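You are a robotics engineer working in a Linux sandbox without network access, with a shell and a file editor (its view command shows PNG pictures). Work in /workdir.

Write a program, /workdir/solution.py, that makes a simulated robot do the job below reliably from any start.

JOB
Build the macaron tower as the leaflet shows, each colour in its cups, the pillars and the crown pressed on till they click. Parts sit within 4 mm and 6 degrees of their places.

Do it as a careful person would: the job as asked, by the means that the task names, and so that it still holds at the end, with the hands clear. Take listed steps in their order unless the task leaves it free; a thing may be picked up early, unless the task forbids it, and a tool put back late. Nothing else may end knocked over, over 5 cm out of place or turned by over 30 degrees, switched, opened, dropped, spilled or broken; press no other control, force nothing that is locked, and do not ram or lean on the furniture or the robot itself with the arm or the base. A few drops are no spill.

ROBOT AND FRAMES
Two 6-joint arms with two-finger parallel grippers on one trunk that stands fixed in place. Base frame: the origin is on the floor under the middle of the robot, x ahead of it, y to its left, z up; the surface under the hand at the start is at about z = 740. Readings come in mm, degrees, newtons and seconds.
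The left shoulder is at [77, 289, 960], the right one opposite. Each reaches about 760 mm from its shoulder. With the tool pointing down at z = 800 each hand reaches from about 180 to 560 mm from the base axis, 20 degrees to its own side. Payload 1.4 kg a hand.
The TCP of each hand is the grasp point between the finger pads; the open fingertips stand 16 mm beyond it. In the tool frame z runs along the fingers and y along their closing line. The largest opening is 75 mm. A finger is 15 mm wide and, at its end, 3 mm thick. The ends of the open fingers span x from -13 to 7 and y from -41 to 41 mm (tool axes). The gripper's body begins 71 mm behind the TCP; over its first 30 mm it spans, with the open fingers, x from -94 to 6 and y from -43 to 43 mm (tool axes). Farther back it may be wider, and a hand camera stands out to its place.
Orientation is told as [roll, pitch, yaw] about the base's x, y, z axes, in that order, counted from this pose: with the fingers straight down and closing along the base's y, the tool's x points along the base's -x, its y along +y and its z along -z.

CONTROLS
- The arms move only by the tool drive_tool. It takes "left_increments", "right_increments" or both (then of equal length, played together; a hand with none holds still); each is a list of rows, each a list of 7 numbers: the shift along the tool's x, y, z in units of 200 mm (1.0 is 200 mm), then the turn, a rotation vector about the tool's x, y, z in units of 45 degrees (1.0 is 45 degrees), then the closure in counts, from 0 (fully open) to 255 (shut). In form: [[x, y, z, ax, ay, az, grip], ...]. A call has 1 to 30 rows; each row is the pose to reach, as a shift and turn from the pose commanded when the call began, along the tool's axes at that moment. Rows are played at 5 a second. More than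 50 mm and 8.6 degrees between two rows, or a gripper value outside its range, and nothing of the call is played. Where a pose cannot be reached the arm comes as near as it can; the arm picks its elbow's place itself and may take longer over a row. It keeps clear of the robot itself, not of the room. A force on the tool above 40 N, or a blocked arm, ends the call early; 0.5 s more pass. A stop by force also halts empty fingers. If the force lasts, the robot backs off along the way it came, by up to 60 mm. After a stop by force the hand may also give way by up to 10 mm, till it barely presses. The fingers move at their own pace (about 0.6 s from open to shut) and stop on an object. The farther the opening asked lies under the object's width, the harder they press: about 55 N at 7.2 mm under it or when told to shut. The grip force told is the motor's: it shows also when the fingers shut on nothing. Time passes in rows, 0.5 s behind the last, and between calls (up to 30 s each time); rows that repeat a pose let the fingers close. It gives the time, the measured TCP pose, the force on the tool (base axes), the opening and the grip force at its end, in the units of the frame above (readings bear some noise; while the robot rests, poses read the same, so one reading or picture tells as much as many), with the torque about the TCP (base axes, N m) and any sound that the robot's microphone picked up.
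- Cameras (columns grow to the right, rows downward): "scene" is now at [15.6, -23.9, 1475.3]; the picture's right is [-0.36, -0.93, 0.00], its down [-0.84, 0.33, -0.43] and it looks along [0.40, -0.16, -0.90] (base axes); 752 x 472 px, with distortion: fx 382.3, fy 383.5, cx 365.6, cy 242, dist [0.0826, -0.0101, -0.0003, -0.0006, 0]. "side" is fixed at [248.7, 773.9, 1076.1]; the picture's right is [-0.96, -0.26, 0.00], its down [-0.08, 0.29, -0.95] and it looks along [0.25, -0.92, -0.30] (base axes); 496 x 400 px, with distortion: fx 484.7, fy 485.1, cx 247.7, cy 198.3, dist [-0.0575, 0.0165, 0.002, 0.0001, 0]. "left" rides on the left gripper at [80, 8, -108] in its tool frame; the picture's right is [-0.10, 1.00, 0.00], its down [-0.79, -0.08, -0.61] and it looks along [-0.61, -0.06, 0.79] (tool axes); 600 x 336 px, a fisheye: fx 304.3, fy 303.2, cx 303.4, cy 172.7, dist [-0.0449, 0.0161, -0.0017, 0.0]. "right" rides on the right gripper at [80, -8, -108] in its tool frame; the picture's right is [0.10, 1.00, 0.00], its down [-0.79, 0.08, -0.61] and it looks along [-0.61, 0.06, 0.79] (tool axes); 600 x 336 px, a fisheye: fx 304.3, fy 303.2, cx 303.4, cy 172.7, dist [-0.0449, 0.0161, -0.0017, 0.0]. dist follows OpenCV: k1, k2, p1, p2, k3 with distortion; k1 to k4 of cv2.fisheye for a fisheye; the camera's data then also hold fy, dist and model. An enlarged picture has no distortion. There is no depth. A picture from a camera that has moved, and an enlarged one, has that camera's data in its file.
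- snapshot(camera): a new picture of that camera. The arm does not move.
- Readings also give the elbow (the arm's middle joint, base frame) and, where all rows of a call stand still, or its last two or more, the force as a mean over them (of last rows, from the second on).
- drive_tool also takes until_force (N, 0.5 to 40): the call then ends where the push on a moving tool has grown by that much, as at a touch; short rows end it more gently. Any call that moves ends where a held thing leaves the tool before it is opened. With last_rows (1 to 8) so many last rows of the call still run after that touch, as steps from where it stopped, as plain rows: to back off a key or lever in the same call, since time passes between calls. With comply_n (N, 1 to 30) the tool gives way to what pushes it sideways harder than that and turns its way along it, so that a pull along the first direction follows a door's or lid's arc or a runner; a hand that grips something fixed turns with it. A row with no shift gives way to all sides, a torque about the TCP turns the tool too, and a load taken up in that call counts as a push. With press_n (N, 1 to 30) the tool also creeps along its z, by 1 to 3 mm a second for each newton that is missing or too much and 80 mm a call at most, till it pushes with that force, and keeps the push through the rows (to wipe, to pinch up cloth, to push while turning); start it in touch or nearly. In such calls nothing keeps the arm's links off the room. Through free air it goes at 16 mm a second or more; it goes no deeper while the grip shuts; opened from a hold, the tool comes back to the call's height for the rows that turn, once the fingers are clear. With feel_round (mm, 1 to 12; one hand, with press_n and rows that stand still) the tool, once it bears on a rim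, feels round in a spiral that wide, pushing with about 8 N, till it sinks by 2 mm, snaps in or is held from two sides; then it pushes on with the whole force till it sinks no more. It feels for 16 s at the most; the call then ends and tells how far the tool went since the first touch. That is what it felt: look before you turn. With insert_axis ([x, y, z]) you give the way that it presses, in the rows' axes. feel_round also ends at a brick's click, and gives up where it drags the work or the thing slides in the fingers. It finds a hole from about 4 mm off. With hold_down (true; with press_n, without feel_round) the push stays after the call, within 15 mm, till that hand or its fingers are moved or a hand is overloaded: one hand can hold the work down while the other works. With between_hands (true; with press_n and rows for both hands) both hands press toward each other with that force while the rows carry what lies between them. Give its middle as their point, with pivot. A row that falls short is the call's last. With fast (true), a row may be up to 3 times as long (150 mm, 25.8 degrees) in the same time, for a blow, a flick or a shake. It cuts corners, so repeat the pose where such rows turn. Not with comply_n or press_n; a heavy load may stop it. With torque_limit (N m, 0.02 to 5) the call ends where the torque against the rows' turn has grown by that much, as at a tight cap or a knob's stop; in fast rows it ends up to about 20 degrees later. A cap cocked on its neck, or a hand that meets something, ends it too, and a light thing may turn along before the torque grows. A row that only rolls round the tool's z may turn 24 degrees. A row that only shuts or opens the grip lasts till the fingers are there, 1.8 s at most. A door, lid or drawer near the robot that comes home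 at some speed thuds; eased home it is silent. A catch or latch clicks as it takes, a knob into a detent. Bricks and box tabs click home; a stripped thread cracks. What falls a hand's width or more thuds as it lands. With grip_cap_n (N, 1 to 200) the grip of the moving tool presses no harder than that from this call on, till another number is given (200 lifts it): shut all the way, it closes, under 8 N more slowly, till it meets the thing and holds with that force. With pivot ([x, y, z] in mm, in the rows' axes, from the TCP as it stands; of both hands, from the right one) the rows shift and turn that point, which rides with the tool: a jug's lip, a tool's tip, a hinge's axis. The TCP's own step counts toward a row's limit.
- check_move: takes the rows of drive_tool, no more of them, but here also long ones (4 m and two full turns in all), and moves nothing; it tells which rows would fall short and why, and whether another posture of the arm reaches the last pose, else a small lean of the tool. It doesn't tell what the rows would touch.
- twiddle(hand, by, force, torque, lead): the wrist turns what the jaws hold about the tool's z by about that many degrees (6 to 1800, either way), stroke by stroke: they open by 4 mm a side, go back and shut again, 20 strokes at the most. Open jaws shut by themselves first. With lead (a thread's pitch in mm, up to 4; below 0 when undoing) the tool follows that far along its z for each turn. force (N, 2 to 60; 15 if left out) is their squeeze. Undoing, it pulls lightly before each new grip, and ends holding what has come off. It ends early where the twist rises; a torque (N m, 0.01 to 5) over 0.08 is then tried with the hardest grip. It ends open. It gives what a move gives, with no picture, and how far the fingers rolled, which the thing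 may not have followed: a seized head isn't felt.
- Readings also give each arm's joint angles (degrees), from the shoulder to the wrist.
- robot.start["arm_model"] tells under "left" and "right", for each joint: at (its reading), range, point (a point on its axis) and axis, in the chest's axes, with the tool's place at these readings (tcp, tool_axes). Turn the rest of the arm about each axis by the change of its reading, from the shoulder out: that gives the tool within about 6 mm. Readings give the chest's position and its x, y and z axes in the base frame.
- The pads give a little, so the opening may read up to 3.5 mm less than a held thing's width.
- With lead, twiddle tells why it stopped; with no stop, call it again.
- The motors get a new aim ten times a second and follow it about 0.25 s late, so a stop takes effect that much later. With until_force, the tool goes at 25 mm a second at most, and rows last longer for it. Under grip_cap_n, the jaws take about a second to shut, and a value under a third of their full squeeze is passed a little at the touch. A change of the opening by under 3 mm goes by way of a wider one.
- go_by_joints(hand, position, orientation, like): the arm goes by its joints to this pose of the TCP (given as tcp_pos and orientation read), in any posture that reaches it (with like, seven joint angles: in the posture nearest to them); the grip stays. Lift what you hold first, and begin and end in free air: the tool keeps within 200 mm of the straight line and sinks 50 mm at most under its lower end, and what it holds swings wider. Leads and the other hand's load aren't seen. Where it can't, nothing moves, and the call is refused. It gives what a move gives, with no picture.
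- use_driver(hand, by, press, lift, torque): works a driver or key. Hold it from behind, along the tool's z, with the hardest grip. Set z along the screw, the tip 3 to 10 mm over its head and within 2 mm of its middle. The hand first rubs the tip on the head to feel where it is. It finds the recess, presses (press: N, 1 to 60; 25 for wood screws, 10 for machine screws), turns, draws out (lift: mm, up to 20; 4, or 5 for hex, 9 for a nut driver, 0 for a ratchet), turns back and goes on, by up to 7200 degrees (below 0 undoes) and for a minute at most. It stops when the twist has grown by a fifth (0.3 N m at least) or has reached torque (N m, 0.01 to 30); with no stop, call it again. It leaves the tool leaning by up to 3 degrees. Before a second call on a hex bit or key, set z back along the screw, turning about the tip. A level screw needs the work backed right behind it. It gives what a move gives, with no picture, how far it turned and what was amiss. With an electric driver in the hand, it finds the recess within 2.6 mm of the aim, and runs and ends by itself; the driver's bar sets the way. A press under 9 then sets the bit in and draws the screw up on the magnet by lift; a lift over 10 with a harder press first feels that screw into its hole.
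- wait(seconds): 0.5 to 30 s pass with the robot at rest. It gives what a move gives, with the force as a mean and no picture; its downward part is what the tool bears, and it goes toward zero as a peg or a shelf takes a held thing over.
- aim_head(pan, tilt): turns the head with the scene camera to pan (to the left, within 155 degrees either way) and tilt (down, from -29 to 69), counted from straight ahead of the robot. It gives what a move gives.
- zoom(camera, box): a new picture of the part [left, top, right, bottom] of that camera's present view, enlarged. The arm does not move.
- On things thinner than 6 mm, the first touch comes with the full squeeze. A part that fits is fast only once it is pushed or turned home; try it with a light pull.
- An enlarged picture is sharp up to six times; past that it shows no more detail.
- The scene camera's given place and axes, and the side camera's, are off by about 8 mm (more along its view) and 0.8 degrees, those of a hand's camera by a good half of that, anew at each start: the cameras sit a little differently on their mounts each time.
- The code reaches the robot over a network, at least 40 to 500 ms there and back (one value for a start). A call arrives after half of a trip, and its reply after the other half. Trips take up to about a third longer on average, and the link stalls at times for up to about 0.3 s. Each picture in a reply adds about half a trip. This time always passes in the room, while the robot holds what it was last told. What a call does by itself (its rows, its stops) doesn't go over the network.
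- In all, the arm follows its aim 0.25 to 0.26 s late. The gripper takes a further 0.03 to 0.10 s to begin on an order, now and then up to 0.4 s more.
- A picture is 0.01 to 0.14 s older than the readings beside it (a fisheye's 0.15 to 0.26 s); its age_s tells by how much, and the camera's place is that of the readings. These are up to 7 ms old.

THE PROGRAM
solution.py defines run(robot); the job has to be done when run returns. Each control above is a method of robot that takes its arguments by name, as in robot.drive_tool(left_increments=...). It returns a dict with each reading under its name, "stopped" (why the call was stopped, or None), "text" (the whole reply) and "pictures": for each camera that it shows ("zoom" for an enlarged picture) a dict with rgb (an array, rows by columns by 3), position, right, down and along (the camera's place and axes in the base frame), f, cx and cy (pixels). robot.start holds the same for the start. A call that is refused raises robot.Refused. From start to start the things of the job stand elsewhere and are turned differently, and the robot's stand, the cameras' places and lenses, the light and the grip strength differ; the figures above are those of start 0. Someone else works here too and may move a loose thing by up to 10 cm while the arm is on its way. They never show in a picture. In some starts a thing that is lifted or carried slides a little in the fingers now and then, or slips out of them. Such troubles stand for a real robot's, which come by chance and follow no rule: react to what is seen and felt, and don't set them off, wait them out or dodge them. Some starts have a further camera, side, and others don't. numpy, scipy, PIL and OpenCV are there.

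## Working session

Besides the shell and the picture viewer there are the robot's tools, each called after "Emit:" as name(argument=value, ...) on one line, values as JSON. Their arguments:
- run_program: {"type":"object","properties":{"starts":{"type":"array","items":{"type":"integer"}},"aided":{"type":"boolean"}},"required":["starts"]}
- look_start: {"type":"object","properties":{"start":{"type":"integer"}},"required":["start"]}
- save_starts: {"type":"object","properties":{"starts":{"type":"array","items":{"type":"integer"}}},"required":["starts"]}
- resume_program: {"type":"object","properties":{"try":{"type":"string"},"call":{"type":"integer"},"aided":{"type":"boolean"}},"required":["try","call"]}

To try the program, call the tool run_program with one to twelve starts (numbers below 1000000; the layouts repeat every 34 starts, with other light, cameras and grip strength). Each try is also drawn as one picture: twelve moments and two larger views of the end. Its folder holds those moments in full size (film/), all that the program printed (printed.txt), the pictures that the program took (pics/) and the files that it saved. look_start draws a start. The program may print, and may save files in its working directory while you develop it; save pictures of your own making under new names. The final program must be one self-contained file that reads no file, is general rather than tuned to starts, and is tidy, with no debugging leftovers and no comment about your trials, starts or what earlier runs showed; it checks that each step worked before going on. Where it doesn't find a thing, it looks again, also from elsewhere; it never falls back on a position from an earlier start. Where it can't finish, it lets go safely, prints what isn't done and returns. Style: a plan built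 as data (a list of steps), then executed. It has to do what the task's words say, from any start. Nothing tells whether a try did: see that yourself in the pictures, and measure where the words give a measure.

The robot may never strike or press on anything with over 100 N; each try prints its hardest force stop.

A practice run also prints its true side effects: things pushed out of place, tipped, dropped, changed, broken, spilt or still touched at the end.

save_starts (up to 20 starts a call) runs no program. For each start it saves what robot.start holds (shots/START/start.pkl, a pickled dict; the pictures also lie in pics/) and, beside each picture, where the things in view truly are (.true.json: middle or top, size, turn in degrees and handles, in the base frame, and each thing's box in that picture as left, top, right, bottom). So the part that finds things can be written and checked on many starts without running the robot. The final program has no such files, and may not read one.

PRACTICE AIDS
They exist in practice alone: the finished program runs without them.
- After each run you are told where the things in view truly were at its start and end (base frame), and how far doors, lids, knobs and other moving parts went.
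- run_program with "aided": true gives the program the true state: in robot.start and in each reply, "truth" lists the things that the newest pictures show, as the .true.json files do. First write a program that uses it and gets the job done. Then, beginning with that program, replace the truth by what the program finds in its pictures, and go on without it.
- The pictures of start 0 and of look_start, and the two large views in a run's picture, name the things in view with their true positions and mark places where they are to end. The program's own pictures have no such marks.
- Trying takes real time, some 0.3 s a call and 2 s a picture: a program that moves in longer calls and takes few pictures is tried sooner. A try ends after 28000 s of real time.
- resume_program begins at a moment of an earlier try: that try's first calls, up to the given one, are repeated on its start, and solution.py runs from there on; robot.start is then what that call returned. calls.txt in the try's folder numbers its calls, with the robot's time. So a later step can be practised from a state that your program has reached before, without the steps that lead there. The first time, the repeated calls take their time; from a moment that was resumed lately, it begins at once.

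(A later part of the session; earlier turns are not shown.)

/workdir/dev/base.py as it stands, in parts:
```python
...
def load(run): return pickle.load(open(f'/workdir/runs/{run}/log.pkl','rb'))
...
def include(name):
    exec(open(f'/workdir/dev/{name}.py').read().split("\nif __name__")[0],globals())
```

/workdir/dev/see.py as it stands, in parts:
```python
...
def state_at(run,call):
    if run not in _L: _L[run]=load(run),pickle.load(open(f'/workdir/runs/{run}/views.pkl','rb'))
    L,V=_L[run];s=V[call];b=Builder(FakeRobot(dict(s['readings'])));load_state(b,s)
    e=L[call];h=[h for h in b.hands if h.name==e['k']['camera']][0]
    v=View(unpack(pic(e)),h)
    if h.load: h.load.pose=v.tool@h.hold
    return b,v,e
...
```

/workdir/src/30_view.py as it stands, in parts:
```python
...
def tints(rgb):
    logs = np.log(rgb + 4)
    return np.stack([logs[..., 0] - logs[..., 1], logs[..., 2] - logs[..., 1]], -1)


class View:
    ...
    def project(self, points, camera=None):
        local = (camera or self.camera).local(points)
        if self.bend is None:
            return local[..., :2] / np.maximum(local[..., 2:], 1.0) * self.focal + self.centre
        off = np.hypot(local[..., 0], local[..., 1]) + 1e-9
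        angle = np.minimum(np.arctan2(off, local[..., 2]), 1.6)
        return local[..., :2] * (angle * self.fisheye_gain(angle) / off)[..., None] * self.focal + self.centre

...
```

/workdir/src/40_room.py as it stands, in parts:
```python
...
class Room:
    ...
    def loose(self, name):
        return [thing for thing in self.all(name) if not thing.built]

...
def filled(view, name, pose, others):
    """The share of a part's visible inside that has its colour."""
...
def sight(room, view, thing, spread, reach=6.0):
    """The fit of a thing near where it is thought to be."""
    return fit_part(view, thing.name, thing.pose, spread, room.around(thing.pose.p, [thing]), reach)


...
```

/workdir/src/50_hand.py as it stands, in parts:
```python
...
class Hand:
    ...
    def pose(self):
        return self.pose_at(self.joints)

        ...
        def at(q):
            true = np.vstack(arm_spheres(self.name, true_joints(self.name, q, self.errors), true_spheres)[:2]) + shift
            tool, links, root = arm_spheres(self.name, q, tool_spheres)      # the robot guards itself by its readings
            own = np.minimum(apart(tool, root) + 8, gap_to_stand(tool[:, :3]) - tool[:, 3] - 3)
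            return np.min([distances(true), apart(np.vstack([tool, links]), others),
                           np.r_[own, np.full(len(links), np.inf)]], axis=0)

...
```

View /workdir/dev/t.png

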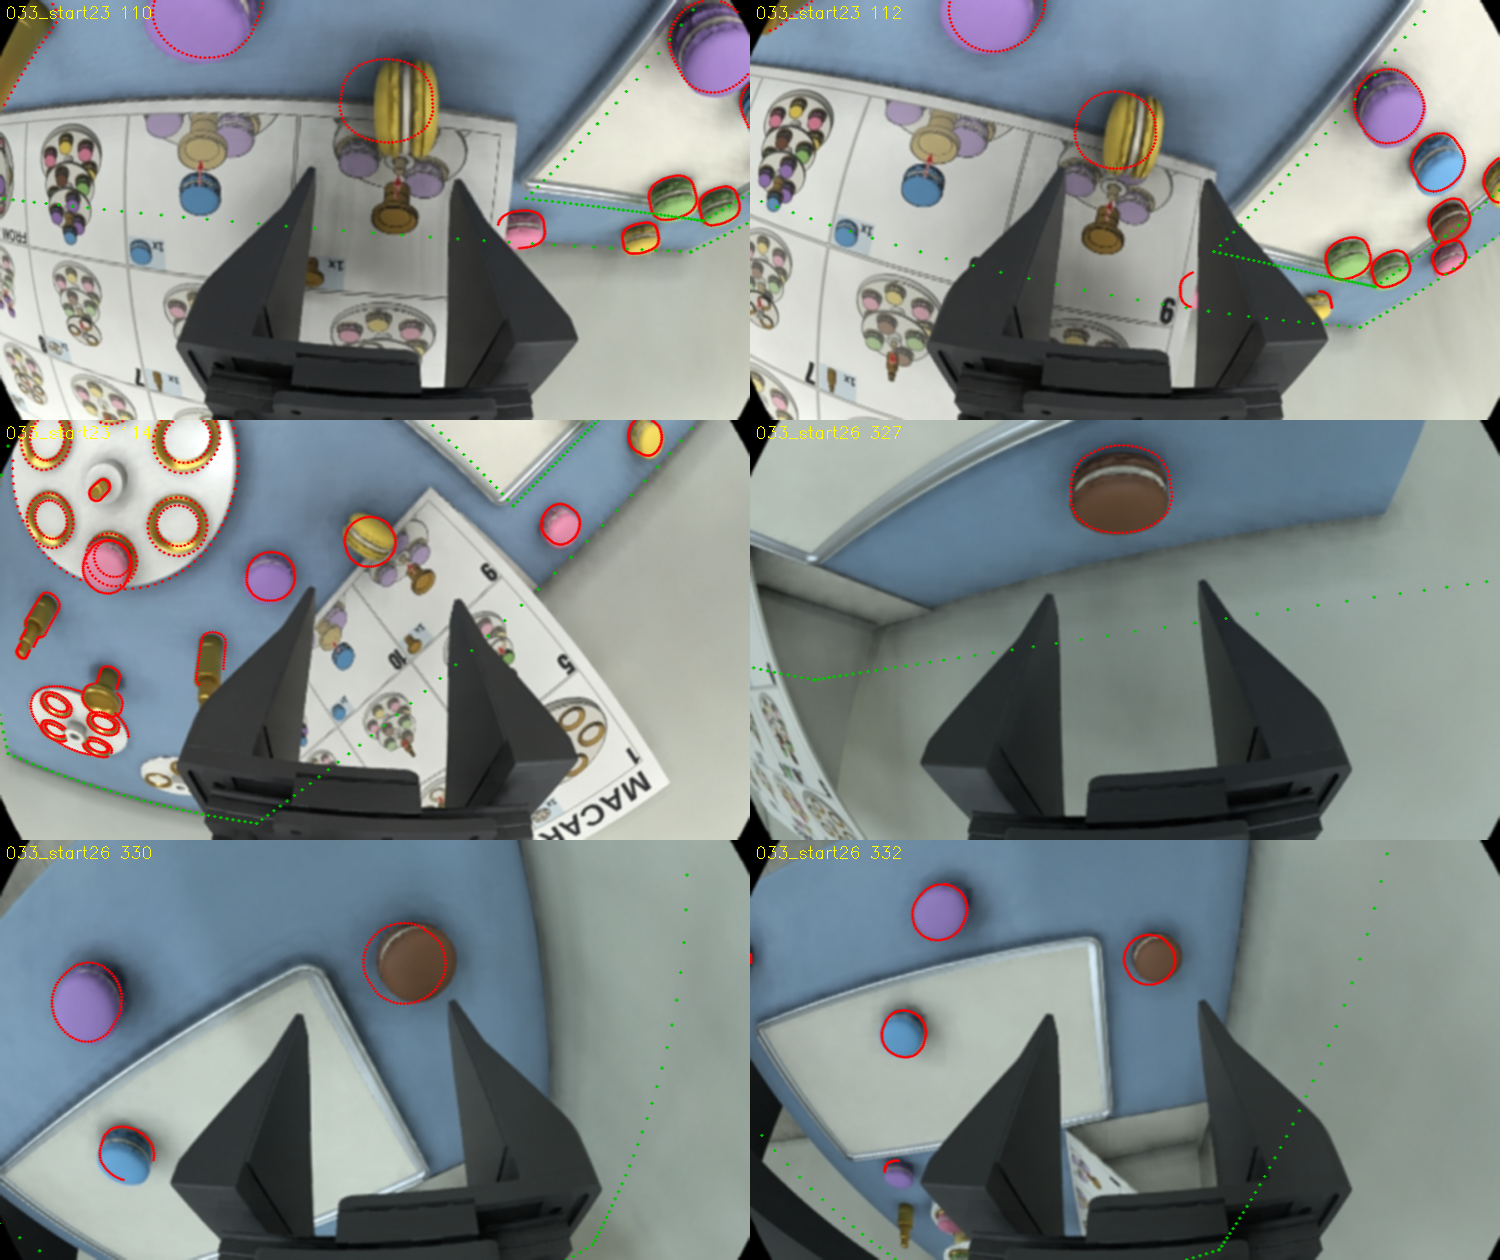

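```bash
cd /workdir; cat src/30_view.py
```

```text
# ---------------------------------------------------------------------------------------------- pictures

# Tints as (log red/green, log blue/green), with the table's own tint as the point of reference.
TINT = {name: np.array(tint) for name, tint in {
    "table": (-0.15, 0.10), "white": (0.03, -0.08), "gold": (0.25, -0.83), "pink": (0.50, 0.12),
    "yellow": (0.14, -0.84), "green": (-0.22, -0.56), "brown": (0.35, -0.31), "purple": (0.25, 0.37),
    "blue": (-0.42, 0.21)}.items()}
GOLDEN = {"gold", "yellow", "brown"}


def least_likeness(colour):
    """Gold mirrors what is round it, and so may look faint."""
    return 0.15 if colour == "gold" else 0.3


def finger_outline(opening):
    """The two fingers' outlines as the hand camera sees them, in tool axes."""
    one = np.array([(7, 16.0, -32), (7, 12.7, -24), (7, 9.3, -16), (7, 6.8, -8), (7, 5.5, 0), (7, 4.15, 8),
                    (7, 2.85, 15), (7, 2.4, 16), (7, 0, 16), (-2.5, 0, 16), (-6.2, 0, 13), (-10.9, 0, 8),
                    (-17.7, 0, 0), (-24.7, 0, -10), (-30.9, 0, -20), (-37.3, 0, -30)]) + [0, opening / 2, 0]
    return one, one * [1, -1, 1]


def square(size):
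    return np.ones((size, size), np.uint8)


def tints(rgb):
    logs = np.log(rgb + 4)
    return np.stack([logs[..., 0] - logs[..., 1], logs[..., 2] - logs[..., 1]], -1)


class View:
    """A hand camera's picture, with the camera's calibrated pose."""

    def __init__(self, picture, hand):
        self.hand, self.joints, self.opening = hand, hand.joints, hand.opening
        self.place()
        self.focal = np.array([picture["f"], picture.get("fy", picture["f"])])
        self.centre = np.array([picture["cx"], picture["cy"]])
        self.bend = picture["dist"] if picture.get("model") == "fisheye" else None
        self.rgb = cv2.GaussianBlur(picture["rgb"].astype(np.float32), (0, 0), 0.8)
        self.shape = self.rgb.shape[:2]
        self.hand_mask = self.mask_hand()

    @property
    def value(self):
        return self.rgb.max(-1)

    def place(self):
        self.tool = self.hand.pose_at(self.joints)
        self.camera = self.tool @ self.hand.mount

    def fisheye_gain(self, angle):
        return 1 + sum(k * angle ** (2 * i + 2) for i, k in enumerate(self.bend))

    def project(self, points, camera=None):
        local = (camera or self.camera).local(points)
        if self.bend is None:
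            return local[..., :2] / np.maximum(local[..., 2:], 1.0) * self.focal + self.centre
        off = np.hypot(local[..., 0], local[..., 1]) + 1e-9
        angle = np.minimum(np.arctan2(off, local[..., 2]), 1.6)
        return local[..., :2] * (angle * self.fisheye_gain(angle) / off)[..., None] * self.focal + self.centre

    def rays(self, pixels):
        xy = (np.asarray(pixels, float) - self.centre) / self.focal
        if self.bend is None:
            return unit(np.concatenate([xy, np.ones_like(xy[..., :1])], -1)) @ self.camera.R.T
        angle = bent = np.linalg.norm(xy, axis=-1, keepdims=True) + 1e-9
        for _ in range(5):
            angle = bent / self.fisheye_gain(angle)
        return np.concatenate([xy * np.sin(angle) / bent, np.cos(angle)], -1) @ self.camera.R.T

    def on_level(self, pixels, z):
        rays = self.rays(pixels)
        return self.camera.p + rays * (z - self.camera.p[2]) / np.minimum(rays[..., 2:], -1e-3)

    def shows(self, point):
        column, row = self.project(point)
        return (0 < column < self.shape[1] and 0 < row < self.shape[0]
                and flat_distance(point, self.camera.p) < 2.2 * (self.camera.p[2] - point[2])
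                and self.hand.room.is_in_sight(self.camera.p, point))

    def scale(self, point):
        """Pixels for each mm at a point."""
        across = unit(np.cross(point - self.camera.p, self.camera.R[:, 1]))
        return float(np.linalg.norm(self.project(point + across) - self.project(point)))

    def sample(self, image, pixels, outside=0.0):
        return map_coordinates(image, [pixels[..., 1], pixels[..., 0]], order=1, cval=outside, output=float)

    def measure(self, colour, rgb):
        """Two measures of a colour. The likeness is 1 on that colour, 0 on white or on the table and less on other
        colours. The strength grows in step with the colour's share of a pixel, so it is true to edges."""
        origin = TINT["table" if colour in ("blue", "white") else "white"]
        span = np.linalg.norm(TINT[colour] - origin)
        way, origin = (TINT[colour] - origin) / span, origin + self.hand.cast
        offset = tints(rgb) - origin
        aside = np.maximum(np.abs(offset @ [way[1], -way[0]]) - 0.2 * span, 0)
        likeness = np.maximum(np.minimum(offset @ way, span) - aside, -0.5 * span) / span
        return likeness, ((rgb[..., ::2] + 4) * np.exp(-origin) - rgb[..., 1:2] - 4) @ way

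    def likeness(self, colour):
        return self.measure(colour, self.rgb)[0].astype(np.float32)

    def mask_hand(self):
        mask, margin = np.zeros(self.shape, np.uint8), self.focal[0] / 110
        for side, outline in zip((1, -1), finger_outline(self.opening)):
            root = np.array([(-48, 0, -45), (-60, 0, -60), (7, 0, -60), (7, 30, -60), (7, 27, -46)])
            root = (root + [0, self.opening / 2, 0]) * [1, side, 1]
            self.paint(mask, [self.project(self.tool.at(np.vstack([outline, root])))], margin)
        palm = [(7, y, -56) for y in np.linspace(-62, 62, 9)] + [(30, y, -100) for y in np.linspace(62, -62, 9)]
        self.paint(mask, [self.project(self.tool.at(palm))], margin)
        mask[self.value < 10] = 1
        return mask

    def paint(self, mask, borders, margin=0.0, value=1):
        """Marks the area between the borders, and a margin of so many pixels round it."""
        borders = [np.round(np.clip(border, -4000, 4000)).astype(np.int32) for border in borders]
        cv2.fillPoly(mask, borders, value)
        if margin > 0.5:
            cv2.polylines(mask, borders, True, value, 2 * round(margin))

    def far_to_near(self, pieces):
        """The pieces in an order in which each may cover those before it."""
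        plates = sorted((piece for piece in pieces if piece.is_plate), key=lambda plate: -plate.radius)

        def key(piece):
            foot = next((plate for plate in plates if flat_distance(plate.pose.p, piece.pose.p) < plate.radius), piece)
            return -flat_distance(self.camera.p, foot.pose.p), piece.level, -flat_distance(self.camera.p, piece.pose.p)

        return sorted(pieces, key=key)

    def hidden(self, scene=(), piece=None):
        """Where a piece of a scene cannot be made out: behind the hand or other pieces, or before its like."""
        mask, in_front = np.zeros(self.shape, np.uint8), piece is None
        for other in scene:
            if other is piece:
                in_front = True
            elif in_front or other.colour == piece.colour or {other.colour, piece.colour} <= GOLDEN:
                doubt = 0.5 if other.solid is RING or piece and np.array_equal(other.pose.p, piece.pose.p) else 1.5
                self.paint(mask, other.borders(self), doubt * self.focal[0] / np.linalg.norm(other.pose.p - self.camera.p))
            else:
                self.paint(mask, other.borders(self), 0, 0)
        return mask | self.hand_mask


# ---------------------------------------------------------------------------------------------- outlines

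@functools.lru_cache(maxsize=None)
def cloud(solid):
    ring = circle(96 if solid[0][0] > 50 else 48)
    return np.vstack([ring * radius + UP * z for radius, z in solid])


class Piece:
    """One solid of a part, or the ring of one of its cups."""

    def __init__(self, colour, solid, pose, level):
        self.colour, self.solid, self.pose, self.level = colour, solid, pose, level
        self.points, self.radius, self.drawn = pose.at(cloud(solid)), max(r for r, _ in solid), None
        self.is_plate = self.radius > 50

    def moved(self, motion):
        return Piece(self.colour, self.solid, motion @ self.pose, self.level)

    def hole(self, view):
        """The edge of what shows through a ring, and the ring's outward directions there."""
        eye, ways = self.pose.local(view.camera.p), circle(32)
        steep = ways @ eye - CUP_INNER > eye[2] * (CUP_LIP - CUP_INNER) / CUP_HEIGHT
        return self.pose.at(np.where(steep[:, None], ways * CUP_LIP + UP * CUP_HEIGHT, ways * CUP_INNER)), ways

    def borders(self, view):
        if self.drawn is None:
            self.drawn = [cv2.convexHull(view.project(self.points).astype(np.float32))[:, 0]]
            if self.solid is RING:
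                self.drawn.append(view.project(self.hole(view)[0]))
        return self.drawn

    def edges(self, view):
        """Points along its edges, and the edges' outward normals in the picture."""
        count = 36 if self.solid is RING else 96 if self.is_plate else 72 if self.solid is MACARON else 48
        points, normals = silhouette(view, self.points, count)
        if self.solid is not RING:
            return points, normals
        inner, ways = self.hole(view)
        tangents = unit(view.project(inner + np.cross(UP, ways) @ self.pose.R.T) - view.project(inner))
        return np.vstack([points, inner]), np.vstack([normals, tangents[:, ::-1] * [1, -1]])


def pieces_of(name, pose):
    shape, level = SHAPES[name], pose.p[2]
    pieces = [Piece("gold" if solid[0][0] < 10 else shape.colour, solid, pose, level + solid[0][1])
              for solid in shape.solids]
    if shape.colour == "white":
        pieces += [Piece("gold", RING, pose @ Pose(middle), level + 0.5) for middle in cup_places(name)]
    return pieces


def cup_places(name):
    shape = SHAPES[name]
    return [toward(angle) * shape.cup_circle + UP * shape.floor for angle in shape.cups]


def silhouette(view, points, count):
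    """Points along the outline of a convex cloud, and the outline's outward normals in the picture."""
    pixels = view.project(points)
    order = cv2.convexHull(pixels.astype(np.float32), returnPoints=False)[:, 0]
    order = np.r_[order, order[0]]
    length = np.r_[0, np.cumsum(np.linalg.norm(np.diff(pixels[order], axis=0), axis=1))]
    at = np.linspace(0, length[-1], count, endpoint=False)

    def along(values, where):
        return np.stack([np.interp(where % (length[-1] + 1e-9), length, v) for v in values[order].T], -1)

    step = length[-1] / count / 3
    tangents = unit(along(pixels, at + step) - along(pixels, at - step))
    normals = tangents[:, ::-1] * [1, -1]
    if np.sum(normals * (along(pixels, at) - pixels.mean(0))) < 0:
        normals = -normals
    return along(points, at), normals


def find_edges(view, colour, pixels, normals, reach, hidden):
    """Looks along each normal for the place where the colour ends. Gives the offsets, and which can be seen
    and which were found."""
    steps = np.arange(-reach - 3, reach + 3.1, 0.5)
    line = pixels[:, None] + steps[:, None] * normals[:, None]
    like, strength = view.measure(colour, np.stack([view.sample(view.rgb[..., k], line) for k in range(3)], -1))
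    blocked = view.sample(hidden, line, 1.0) > 0
    slope = strength[:, 3:-5] - strength[:, 5:-3]
    usable = (like[:, :-8] > np.maximum(like[:, 8:] + 0.25, least_likeness(colour))) & ~blocked[:, 4:-4] & ~blocked[:, 8:]
    steps = steps[4:-4]
    merit = slope / (np.abs(strength[:, :-8]) + 10) * (1 - 0.3 * (steps / steps[-1]) ** 2)
    peaks = (slope[:, 1:-1] >= slope[:, :-2]) & (slope[:, 1:-1] >= slope[:, 2:])
    usable[:, 1:-1] &= peaks
    best = np.argmax(np.where(usable, merit, -1)[:, 1:-1], axis=1) + 1
    rows = np.arange(len(best))
    before, peak, after = (slope[rows, best + k] for k in (-1, 0, 1))
    offsets = steps[best] + 0.5 * np.clip(0.5 * (before - after) / (before - 2 * peak + after - 1e-9), -1, 1)
    return offsets, ~blocked[:, blocked.shape[1] // 2], usable[rows, best]


def trace_edges(view, pieces, others, reach):
    """For each point on the pieces' edges: the point, its normal, how far off the picture has that edge, whether
    it ought to show, whether it does, and whether it is a ring's."""
    found, scene = [], view.far_to_near(pieces + others)
    for piece in pieces:
        if piece.colour != "white" or piece.is_plate:
            points, normals = piece.edges(view)
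            offsets, visible, shown = find_edges(view, piece.colour, view.project(points), normals, reach,
                                                 view.hidden(scene, piece))
            keep = shown | (piece.colour != "white")
            found.append([v[keep] for v in (points, normals, offsets, visible, shown,
                                            np.full(len(points), piece.solid is RING))])
    return [np.concatenate(values) for values in zip(*found)]


@dataclass
class Fit:
    pose: Pose
    visible: int = 0              # how many of the outline's points ought to show
    count: int = 0                # at how many of them an edge lies
    information: np.ndarray = None

    @property
    def share(self):
        return self.count / max(self.visible, self.count, 1)

    @property
    def good(self):
        return self.share > 0.6 and self.count > 14


def fit_outline(view, pieces, guess, spread, others=(), reach=5.0, axes=np.eye(3)):
    """Moves pieces that stand at a guessed pose onto the picture's edges. spread says how far the place (3) and
    the turn (3) may lie from the guess, along the given axes; the other pieces stay where they are."""
    scale, pose, fit = view.scale(guess.p), guess, Fit(guess)
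    noise = 0.5 + 0.25 * scale
    root = block_diag(axes, axes, 1) / np.maximum(np.r_[spread, 0.4], 1e-3)
    prior = root @ root.T
    for span in (reach, reach, reach / 2, 1.5, 1.2):
        motion = pose @ guess.inverse()
        moved = [piece.moved(motion) for piece in pieces]
        points, normals, offsets, visible, shown, ring = trace_edges(view, moved, list(others), max(2.0, span * scale))
        if shown.sum() < 10:
            return Fit(guess, visible.sum())
        points, normals, offsets = points[shown], normals[shown], offsets[shown]
        pixels, local = view.project(points), pose.local(points)
        slopes = np.stack([np.sum((view.project(pose.nudged(0.01 * way).at(local)) - pixels) * normals, 1) / 0.01
                           for way in np.eye(6)] + [ring[shown]], -1)
        pull = prior @ np.r_[pose.change_to(guess), 0]
        change = np.zeros(7)
        for width in (4, 2, 1, 1, 1):
            weights = 1 / (1 + ((offsets - slopes @ change) / (width * noise)) ** 2) / (2 * noise) ** 2
            information = slopes.T @ (slopes * weights[:, None])
            change = np.linalg.solve(information + prior, slopes.T @ (weights * offsets) + pull)
        pose = pose.nudged(change)
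        count = int(np.sum(np.abs(offsets - slopes @ change) < 1.6 * noise))
        information = information[:6, :6] - np.outer(information[6, :6], information[6, :6]) / (information + prior)[6, 6]
        fit = Fit(pose, visible.sum(), count, information)
    return fit


def fit_part(view, name, guess, spread, others=(), reach=5.0, axes=np.eye(3)):
    return fit_outline(view, pieces_of(name, guess), guess, spread, others, reach, axes)


def nominal_mount(hand):
    side = SIDE[hand]
    along, right = unit(np.array([-0.609, 0.0605 * side, 0.791])), np.array([0.0975 * side, 0.995, 0.0])
    right = unit(right - along * (right @ along))
    return Pose([80, -8 * side, -108], np.array([right, np.cross(along, right), along]).T)


def fit_mount(view, mount):
    """The camera's true place on the hand, from where the open fingers show; and the fit's error in pixels."""
    low, high = np.percentile(view.value, [12, 70])
    core = cv2.morphologyEx((view.value < 0.65 * low + 0.35 * high).astype(np.uint8), cv2.MORPH_OPEN, square(5))
    _, labels = cv2.connectedComponents(core)
    dark = (cv2.dilate(core * np.isin(labels, labels[-1]), square(7)) > 0) & (view.value < (low + high) / 2)
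    distance = np.where(dark, 0.5 - distance_transform_edt(dark), distance_transform_edt(~dark) - 0.5)
    distance = cv2.GaussianBlur(distance, (0, 0), 0.7)
    points = np.vstack([np.linspace(a, b, 4, endpoint=False) for outline in finger_outline(view.opening)
                        for a, b in zip(outline, outline[1:])])

    def misses(change):
        return view.sample(distance, view.project(points, mount.nudged(change)), 10.0)

    grid = [np.r_[shift, 0, 0, 0] for shift in itertools.product(range(-15, 16, 3), repeat=3)]
    grid.sort(key=lambda change: np.minimum(np.abs(misses(change)), 15).sum())
    change = min((least_squares(lambda x: np.r_[misses(x) / 2, x[:3] / 5, x[3:] / 0.08], start, loss="soft_l1", f_scale=0.5)
                  for start in grid[:6]), key=lambda result: result.cost).x
    return mount.nudged(change), float(np.percentile(np.abs(misses(change)), 70))
```

```bash
cd /workdir; sed -n 367,412p runs/033_start29/notes.txt | cut -c1-170; python3 - <<'E'
import pickle
for r,a,b in(('033_start29',530,548),):
    L=pickle.load(open(f'/workdir/runs/{r}/log.pkl','rb'));print([(i,L[i]['c'][:4],L[i]['k'].get('camera','')) for i in range(a,b) if L[i]['c']!='drive_tool'])
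E
```

```text
[511] STEP 14 ('fill', 'purple', 'small tier', 30) t 1159.7
[511]  take purple [468.1  38.4 739.6] right lean 20 cost 6.3 -> [ 538.  -142.7  888.9]
[512]   jaw 55.0 [-0.1  0.   0.5]
[514]   located purple [-0.1 -2.   2.4 -0. ]
[515]   settled 0 [ 0.3 -0.8 -0.2]
[516]   touch [ 2.5 -0.   3.   0.3 -0.7 -0.2] F [-2.4 -1.4  1.3]
[517]   settled 0 [-0.6  0.5  0.3]
[518]   touch [-1.9  0.4  0.   0.1 -0.1  0.2] F [-0.9 -1.3  0.9]
[519]   jaw 0 [ 0.4  0.8 -0.4]
[520]   held w 38.7 off [1.  0.2 0.4]
[523]   load [-2.4  0.5 11.5  0.4 17.2 -5.1]
[523]   tower small tier [ 1.2 -0.8 -0.5  0.2] z0 0.8 twist 0.3 
[524]   settled 0 [ 0.5 -0.1 -1. ]
[525]   touch [ 0.6 -0.1  3.7  0.4 -0.2  0.1] F [3.  1.9 1.4]
[526]   touch [ 2.1 -0.1  4.9  0.2 -0.7 -0. ] F [-0.4  0.   2.6]
[527]   jaw 55.0 [ 0.1 -0.1  0.9]
[529]   tower small tier [-3.7  1.2  1.7  3.4] z0 2.6 twist 3.7 
[530]   VERDICT purple [ 0.3 -0.3 -0.3] 0.62 42
[530]  UNTWIST 3.725262135768105
[532]   tower small tier [ 3.4 -1.1 -1.8 -0.8] z0 0.7 twist 3.0 
[532]   located purple [ 3.2 -1.7 -2.5 -0.7]
[533]   settled 0 [0.1 0.5 0.7]
[534]   touch [ 0.7 -0.6  3.8  0.1 -0.3  0.2] F [2.  0.9 0.3]
[535]   touch [-1.1  0.2 -1.3 -0.   0.2 -0. ] F [-0.6  0.   0.6]
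[536]   jaw 0 [0.3 0.6 0.8]
[537]   touch [ 0.4  1.1  0.9  0.3 -0.3  0.3] F [ 3.6  0.7 -0.8]
[538]   jaw 55.0 [ 0.2  1.  -0.2]
[540]   tower small tier [  1.    0.6  -0.4 -15.6] z0 0.3 twist -12.6 
[541]   VERDICT purple [ 7.7 -0.3  0. ] 0.24 17
[543]   tower small tier [-0.8  0.   1.1 -1.2] z0 1.4 twist -13.8 
[544]   VERDICT purple [ 8.   2.2 -0. ] 0.28 20
[546]   tower small tier [-3.2  2.2  0.4  0.9] z0 1.8 twist -13.0 
[547]   VERDICT purple [10.5 -2.1  0. ] 0.42 30
[547]   !! TROUBLE in untwist : the purple is not to be seen in its place
[547]  SEARCH ['purple']
[576]  take purple [458.9 183.6 743.3] left lean 0 cost 8.3 -> [355. -36. 740.]
[578]   located purple [-1.1 -0.5  2.2 -0. ]
[579]   settled 0 [-1.4 -0.2 -1.3]
[580]   touch [-1.  -0.9  0.3  0.   0.1  0. ] F [-0.8  0.7  1.1]
[581]   jaw 0 [-0.5  0.6  0.4]
[582]   held w 39.8 off [ 1.4 -0.4 -0.7]
[586]   load [ 0.2  0.2 -1.7  0.  -1.2  0. ]
[588]   touch [-0.6  0.9  6.4  0.   0.1  0.2] F [-0.6  2.1  2.8]
[589]   jaw 55.0 [0.1 0.4 0.9]
[590]  SEARCH ['purple']
[621]  take purple [354.5 -34.7 744.3] right lean 20 cost 5.5 -> [ 527.1 -144.4  889.3]
[(530, 'zoom', 'right'), (532, 'snap', 'right'), (540, 'snap', 'right'), (541, 'zoom', 'right'), (543, 'snap', 'right'), (544, 'zoom', 'right'), (546, 'snap', 'right'), (547, 'zoom', 'right')]
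```

```bash
cd /workdir; python3 dev/see.py 033_start29 522 523 530 532 540 541 544 547;cat > dev/y15.py <<'E'
exec(open('/workdir/dev/base.py').read());include('see')
for c in (327,330,332):
    b,v,e=state_at('033_start26',c);t=min(b.room.loose('brown'),key=lambda t:-t.pose.p[0])
    f=sight(b.room,v,t,[6,6,2,1,1,6],6);print(v.hand.cast,b.hands[0].cast,f.share,f.count,filled(v,'brown',f.pose,[]))
    u=v.project(f.pose.at([0,0,26])).astype(int);print(tints(v.rgb[u[1],u[0]]))
    u=v.project(f.pose.p+[-20,50,0]).astype(int);print('table',tints(v.rgb[u[1],u[0]]),v.rgb[u[1],u[0]],'wall',tints(v.rgb[200,500]),v.rgb[200,500])
E
python3 dev/y15.py
```

```text
[ 0.07 -0.14] [-0.04  0.03] 0.0 0 0.6554081222356253
[ 0.26 -0.31]
table [-0.1   0.03] [36.97 41.43 42.86] wall [-0.08 -0.04] [148.13 161.21 155.05]
[ 0.07 -0.14] [-0.04  0.03] 0.0 0 0.42224928948436863
[ 0.26 -0.28]
table [-0.22  0.14] [101.81 128.47 149.06] wall [-0.09 -0.05] [140.81 154.49 146.94]
[ 0.07 -0.14] [-0.04  0.03] 0.0 0 0.10635838150289018
[ 0.25 -0.24]
table [-0.24  0.15] [ 98.36 126.49 147.53] wall [-0.08 -0.05] [135.57 146.81 138.86]
```

View /workdir/dev/t.png

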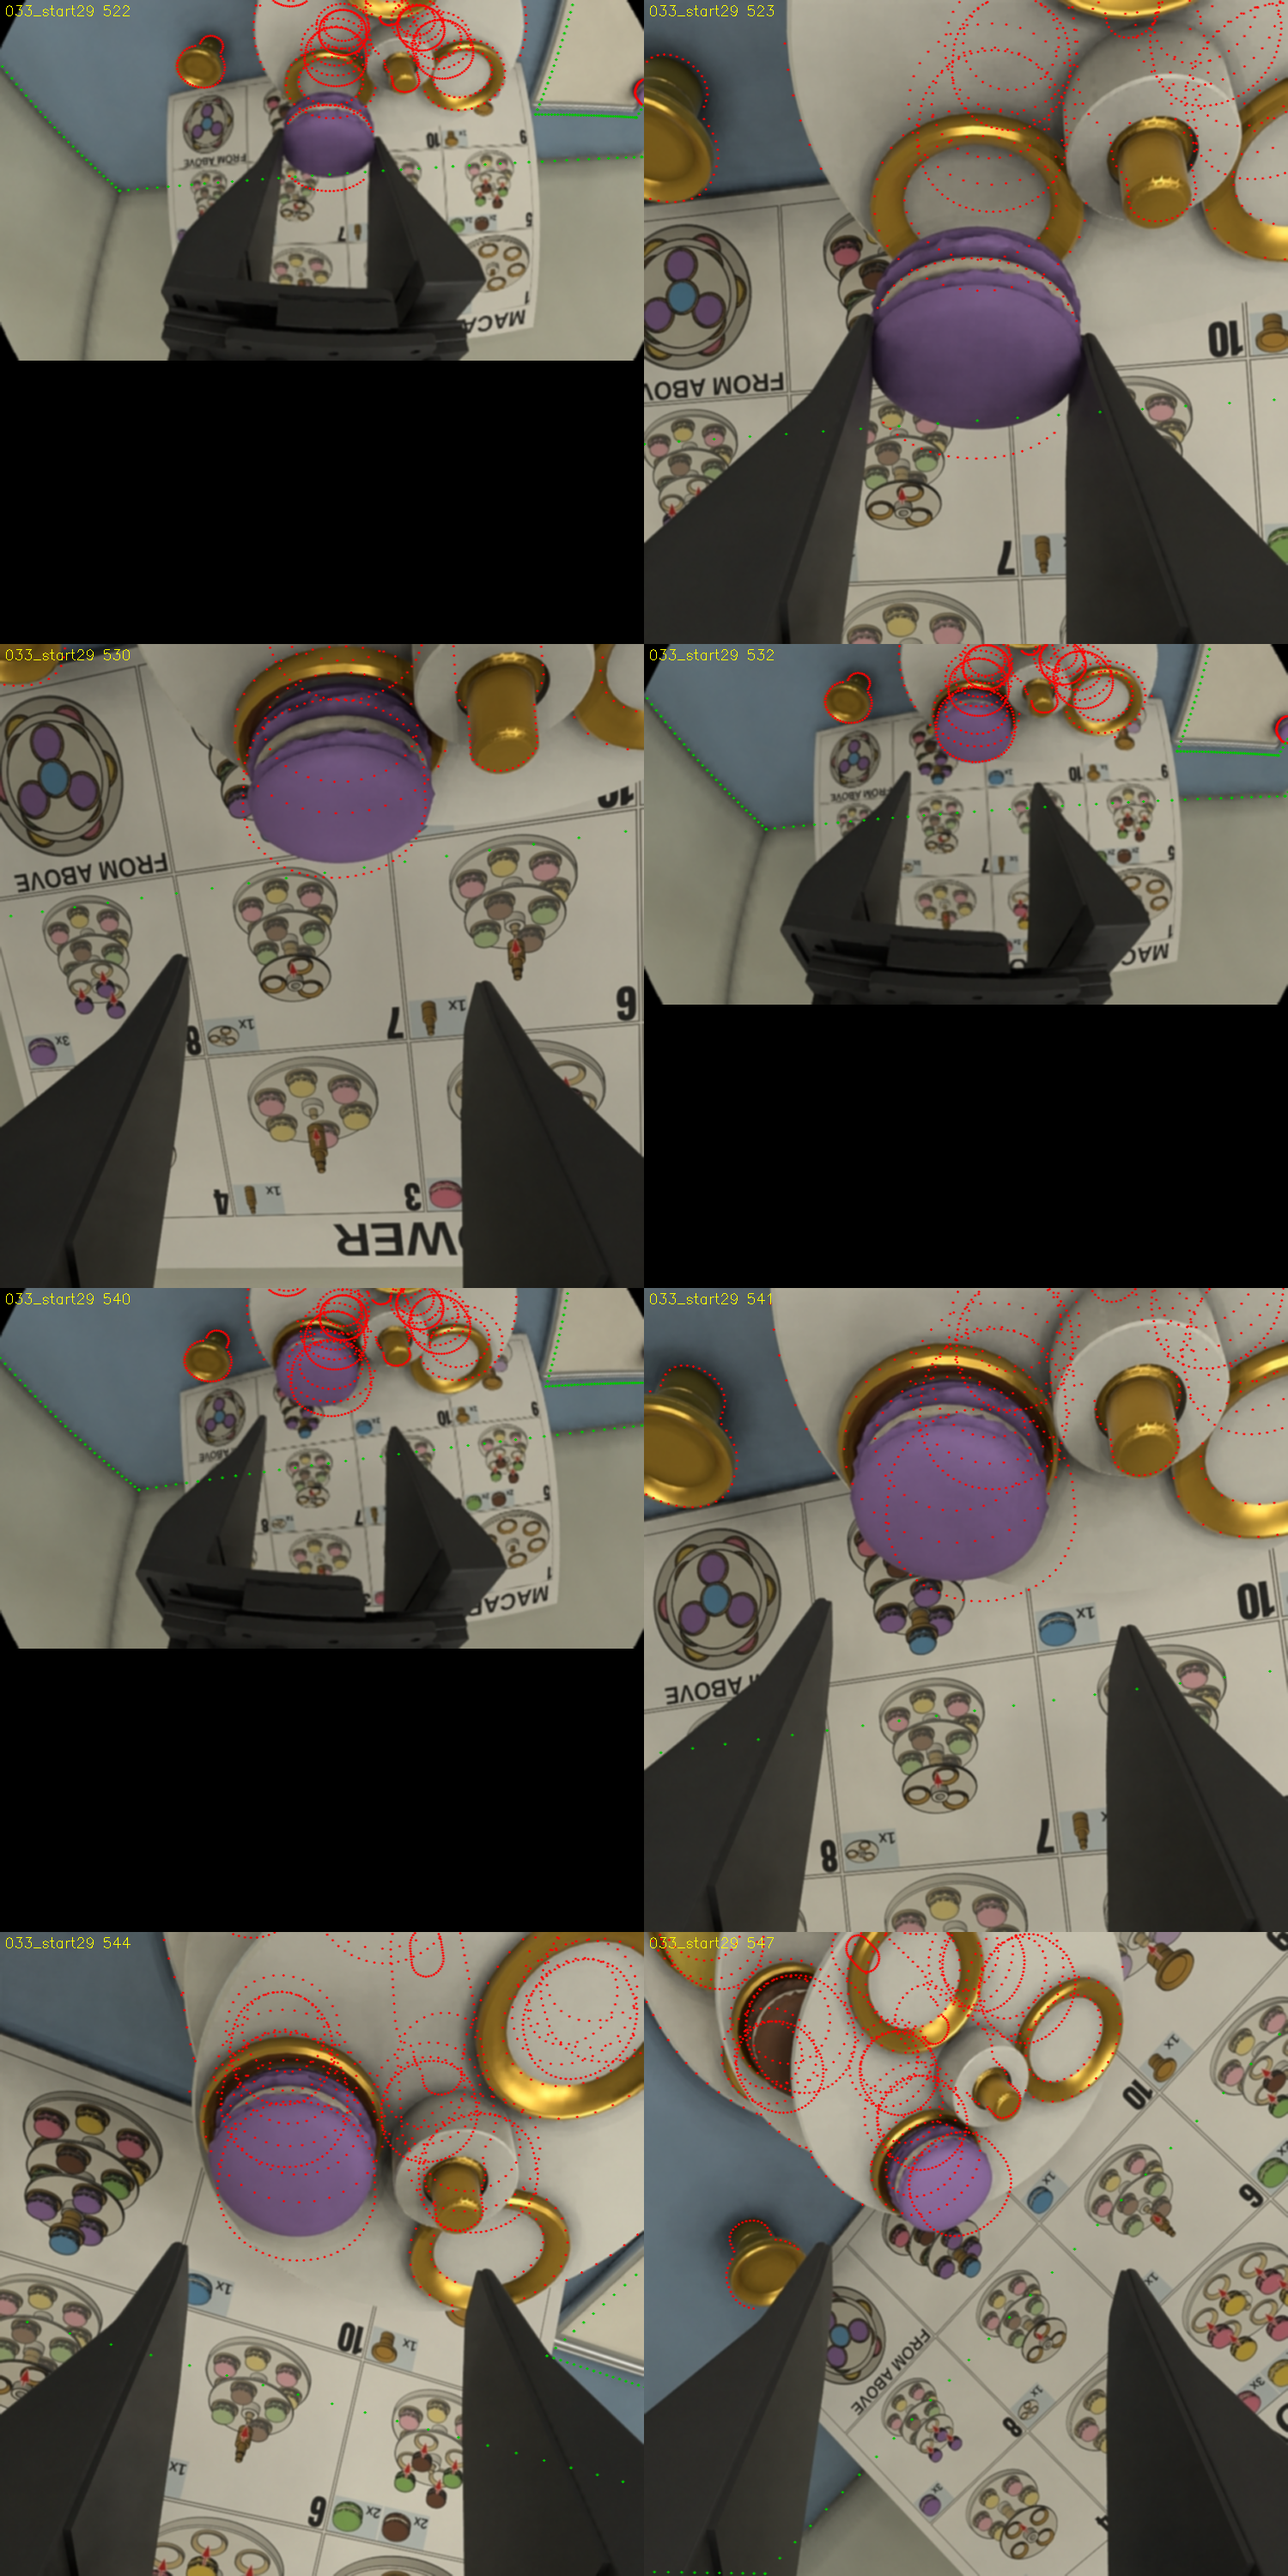

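```bash
cd /workdir; grep -l "left the tool" runs/*/notes.txt | while read f; do echo $f; grep -B8 "left the tool;" $f | grep "take\|>>" | cut -c1-170 | tail -2; done; echo; for s in 5 10 14 17 18 19 25 26; do grep TROUBLE runs/033_start$s/notes.txt | grep -v "brown is not" | cut -c1-120 | sed "s/^/$s /"; done; grep -h "  load \[" runs/03[13]*/notes.txt | python3 -c "
import sys,numpy as np
for l in sys.stdin:
    v=np.array(l.split('load [')[1].strip(' ]\n').split(),float)
    if np.abs(v[:3]).max()>5 or np.abs(v[3:5]).max()>8: print(l.strip())
" | wc -l;  grep -h "  load \[" runs/03[13]*/notes.txt | wc -l
```

```text
runs/020_start8/notes.txt
[278]   >> {} stopped in row 7 (right hand): the held thing left the tool; the commanded pose is now the measured one at [542.8 -16.9 816.1] F [ 0.2  0.4 -0.1]
[278]   !! TROUBLE in take : the right hand was stopped: stopped in row 7 (right hand): the held thing left the tool; the commanded pose is now the measured one
runs/024_start29/notes.txt
[150]   >> {} stopped in row 7 (right hand): the held thing left the tool; the commanded pose is now the measured one at [ 460.9 -140.3  834.8] F [-4.4 -2.6 -0.2]
[150]   !! TROUBLE in take : the right hand was stopped: stopped in row 7 (right hand): the held thing left the tool; the commanded pose is now the measured one
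runs/033_start18/notes.txt
[65]  take yellow [223.3  55.4 745.1] right lean 0 cost 3.1 -> [ 393.3 -238.3  760.3]
[71]   >> {} stopped in row 7 (right hand): the held thing left the tool; the commanded pose is now the measured one at [220.3  55.4 819.3] F [-0.4 -0.1 -0.1]
runs/033_start23/notes.txt
[69]  take yellow [360.4  60.2 744. ] right lean 0 cost 0.1 -> [ 444.1 -229.2  763.5]
[78]   >> {} stopped in row 11 (right hand): the held thing left the tool; the commanded pose is now the measured one at [ 449.2 -198.3  823.7] F [3.1 0.6 0.6]
runs/033_start25/notes.txt
[101]  take pink [ 411.6 -223.4  760.8] right lean 0 cost 0.2 -> [ 409.3 -223.3  760.8]
[107]   >> {} stopped in row 8 (right hand): the held thing left the tool; the commanded pose is now the measured one at [ 410.8 -222.4  828.9] F [2.2 0.5 0. ]

5 [64]   !! TROUBLE in take : the yellow has been moved
10 [98]   !! TROUBLE in attempt : the yellow macaron sits askew
10 [178]   !! TROUBLE in attempt : the pink macaron sits askew
10 [230]   !! TROUBLE in attempt : the yellow macaron sits askew
10 [506]   !! TROUBLE in attempt : the blue macaron sits askew
14 [52]   !! TROUBLE in glide : the right hand was stopped: a row fell short
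14 [55]   !! TROUBLE in glide : the right hand was stopped: a row fell short
14 [59]   !! TROUBLE in glide : the right hand was stopped: a row fell short
14 [70]   !! TROUBLE in sight_load : the long pillar does not show between the fingers
14 [198]   !! TROUBLE in attempt : the pink macaron sits askew
17 [145]   !! TROUBLE in take : the yellow has been moved
18 [71]   !! TROUBLE in glide : the right hand was stopped: stopped in row 7 (right hand): the held thing left the tool; th
18 [195]   !! TROUBLE in attempt : the yellow macaron sits askew
19 [217]   !! TROUBLE in take : the brown has been moved
19 [416]   !! TROUBLE in take : the purple has been moved
25 [101]   !! TROUBLE in attempt : the pink macaron sits askew
25 [107]   !! TROUBLE in glide : the right hand was stopped: stopped in row 8 (right hand): the held thing left the tool; t
25 [295]   !! TROUBLE in locate : the green is not where it was
26 [97]   !! TROUBLE in settle : something is under the right hand
26 [101]   !! TROUBLE in settle : something is under the right hand
26 [105]   !! TROUBLE in settle : something is under the right hand
26 [151]   !! TROUBLE in settle : something is under the right hand
26 [272]   !! TROUBLE in take : the brown has been moved
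15
503
```

```bash
cd /workdir; sed -n 1,36p runs/033_start14/notes.txt | cut -c1-420; echo; sed -n 35,52p runs/033_start26/notes.txt | cut -c1-150;  sed -n 76,84p runs/033_start26/notes.txt | cut -c1-150; cat dev/jt.py
```

```text
[48] STEP 0 ('fill', 'pink', 'base', 0) t 109.8
[48]  take long pillar [ 172.3 -269.8  740.2] right lean 36 cost 18.8 -> [ 299. -456.  740.]
[49]   jaw 40.0 [-0.1  0.2  0.1]
[51]   located long pillar [ 0.8  3.4 -0.3 -0.1]
[52]   >> {} right hand out of reach, approached as far as the arm can: row 7 (row 7: the arm would meet the robot's body; short by 4.0 mm and 0.0 degrees) at [ 186.3 -268.5  819.3] F [ 0.6 -0.1  1.2]
[52]   !! TROUBLE in glide : the right hand was stopped: a row fell short
[53]  take long pillar [ 173.1 -266.4  739.9] right lean 36 cost 34.1 -> [ 299. -456.  740.]
[54]   located long pillar [ 1.  -1.3 -0.3 -0.2]
[55]   >> {} right hand out of reach, approached as far as the arm can: row 6 (row 6: the arm would meet the robot's body; short by 5.0 mm and 0.0 degrees) at [ 185.9 -267.4  822.5] F [0.7 0.5 0.6]
[55]   !! TROUBLE in glide : the right hand was stopped: a row fell short
[56]  take long pillar [ 174.1 -267.7  739.7] right lean 28 cost 47.5 -> [ 271. -428.  740.]
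[57]   located long pillar [-0.4  0.1 -0.2 -0.2]
[59]   >> {} right hand out of reach, approached as far as the arm can: row 7 (row 7: the arm would meet the robot's body; short by 11.0 mm and 0.0 degrees) at [ 187.3 -266.8  825.5] F [0.1 0.  0.6]
[59]   !! TROUBLE in glide : the right hand was stopped: a row fell short
[60]  take long pillar [ 173.7 -267.6  739.5] right lean 28 cost 52.5 -> [ 271. -428.  740.]
[61]   located long pillar [ 1.8 -1.1  0.8  0. ]
[63]   settled 0 [-0.1 -1.2 -0.9]
[64]   touch [-0.5 -0.5 -0.1  0.   0.2  0.1] F [-0.4 -0.1  1.1]
[65]   jaw 0 [-0.3 -1.  -0.7]
[66]   held w 24.7 off [1.2 0.3 0.8]
[70]   !! TROUBLE in sight_load : the long pillar does not show between the fingers
[72]   touch [-0.1 -0.4 10.9  0.4  0.1  0. ] F [-1.2 -0.5  7.1]
[73]   jaw 40.0 [ 0.3 -0.9  1.1]
[74]  take pink [261.8 226.7 740.1] right lean 20 cost 5.9 -> [ 308.6 -345.1  758. ]
[75]   jaw 55.0 [ 0.1 -0.2 -0.7]
[78]   located pink [ 0.9 -1.3  2.4  0.2]
[81]   settled 2 [ 0.3 -1.2 -0.4]
[82]   touch [ 0.1  0.9  0.2  0.3 -0.2  0. ] F [-0.5 -3.3  1. ]
[83]   jaw 0 [-2.  -2.1 -5.1]
[84]   held w 39.6 off [0.5 1.7 4.9]
[88]   load [-1.   0.1 -1.4 -0.   0.3  0.1]
[88]   tower base [ 1.  -0.5  0.7 -0.2] z0 0.8 twist 0.0 
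[89]   settled 0 [-0.8 -1.1 -1.1]
[90]   touch [-0.1 -0.3  0.7  0.2  0.4  0.2] F [-1.   0.4  4.2]
[92]   jaw 55.0 [ 0.5 -1.2 -0.2]
[94]   tower base [-0.3  0.5  0.4  0.1] z0 1.2 twist 0.0 

[93] STEP 2 ('fill', 'pink', 'base', 120) t 221.4
[93]  take pink [596.7 -29.1 741.4] right lean 30 cost 6.4 -> [ 473.1 -213.4  758.9]
[95]   located pink [-1.7  5.1  1.1 -0.1]
[97]   !! TROUBLE in settle : something is under the right hand
[97]  take pink [595.  -24.  742.5] right lean 30 cost 21.5 -> [ 473.1 -213.4  758.9]
[99]   located pink [ 2.5 -2.5  0.4  0.1]
[101]   !! TROUBLE in settle : something is under the right hand
[101]  take pink [597.5 -26.5 742.8] right lean 30 cost 36.8 -> [ 473.1 -213.4  758.9]
[103]   located pink [ 0.4 -0.7 -0.8  0.1]
[105]   !! TROUBLE in settle : something is under the right hand
[105]  take pink [235.7  -9.3 741.4] right lean 0 cost 0.1 -> [ 473.1 -213.4  758.9]
[107]   located pink [-0.7 -2.4  4.1  0.1]
[109]   settled 1 [ 0.9 -0.6 -1.1]
[110]   touch [ 1.2  0.1 -0.2  0.1 -0.1  0.1] F [-0.8 -0.4  2.1]
[111]   jaw 0 [ 0.8 -0.6  0.1]
[112]   held w 41.7 off [-0.3 -0.5  0.1]
[115]   load [ 1.1 -0.2 -1.2  0.  -1.4  0. ]
[115]   tower base [-0.2 -1.   0.1 -0.1] z0 1.0 twist 0.0 
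[147] STEP 4 ('fill', 'pink', 'base', 240) t 325.9
[147]  take pink [597.9 -27.1 742.1] right lean 45 cost 8.2 -> [383. -36. 740.]
[149]   located pink [-2.7  5.5 -0.2 -0.2]
[151]   !! TROUBLE in settle : something is under the right hand
[151]  take pink [595.2 -21.6 741.8] right lean 38 cost 8.4 -> [383. -36. 740.]
[153]   located pink [-0.7 -2.4  0.4 -0.3]
[158]   settled 4 [-0.3  2.6  1.2]
[159]   touch [ 0.4  4.4  4.2  0.5 -0.7  0.3] F [-1.1  1.   2.4]
[162]   settled 2 [-0.6  1.5  1.4]
# jt.py RUN hand a b : commanded against measured joints (commanded pose integrated from the start)
exec(open('/workdir/dev/base.py').read())
np.set_printoptions(precision=1,suppress=True,linewidth=200)
run,h,a,b=sys.argv[1],sys.argv[2],int(sys.argv[3]),int(sys.argv[4])
L=load(run);C=readpose(L[0]['r'],h)
for i,e in enumerate(L[1:b+1],1):
    rows=e.get('k',{}).get(h+'_increments')
    if rows:
        C0=C;C=C0@Pose(np.array(rows[-1][:3])*200,turn(np.array(rows[-1][3:6])*45));r=e['r']
        if 'commanded pose is now' in r['text']: C=readpose(r,h)
        if i>=a:
            q=np.array(r[h+'_joint angles'])[[0,1,3,4,5,6]]
            print(i,len(rows),'q',q,'cmd-q',inverse(h,C)-q,'fric',friction(h,q)[1:4].round(2),'pos',np.array(r[h+'_tcp_pos']),'cmd-pos',C.p-r[h+'_tcp_pos'],'F',r[h+'_contact_force'])
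```

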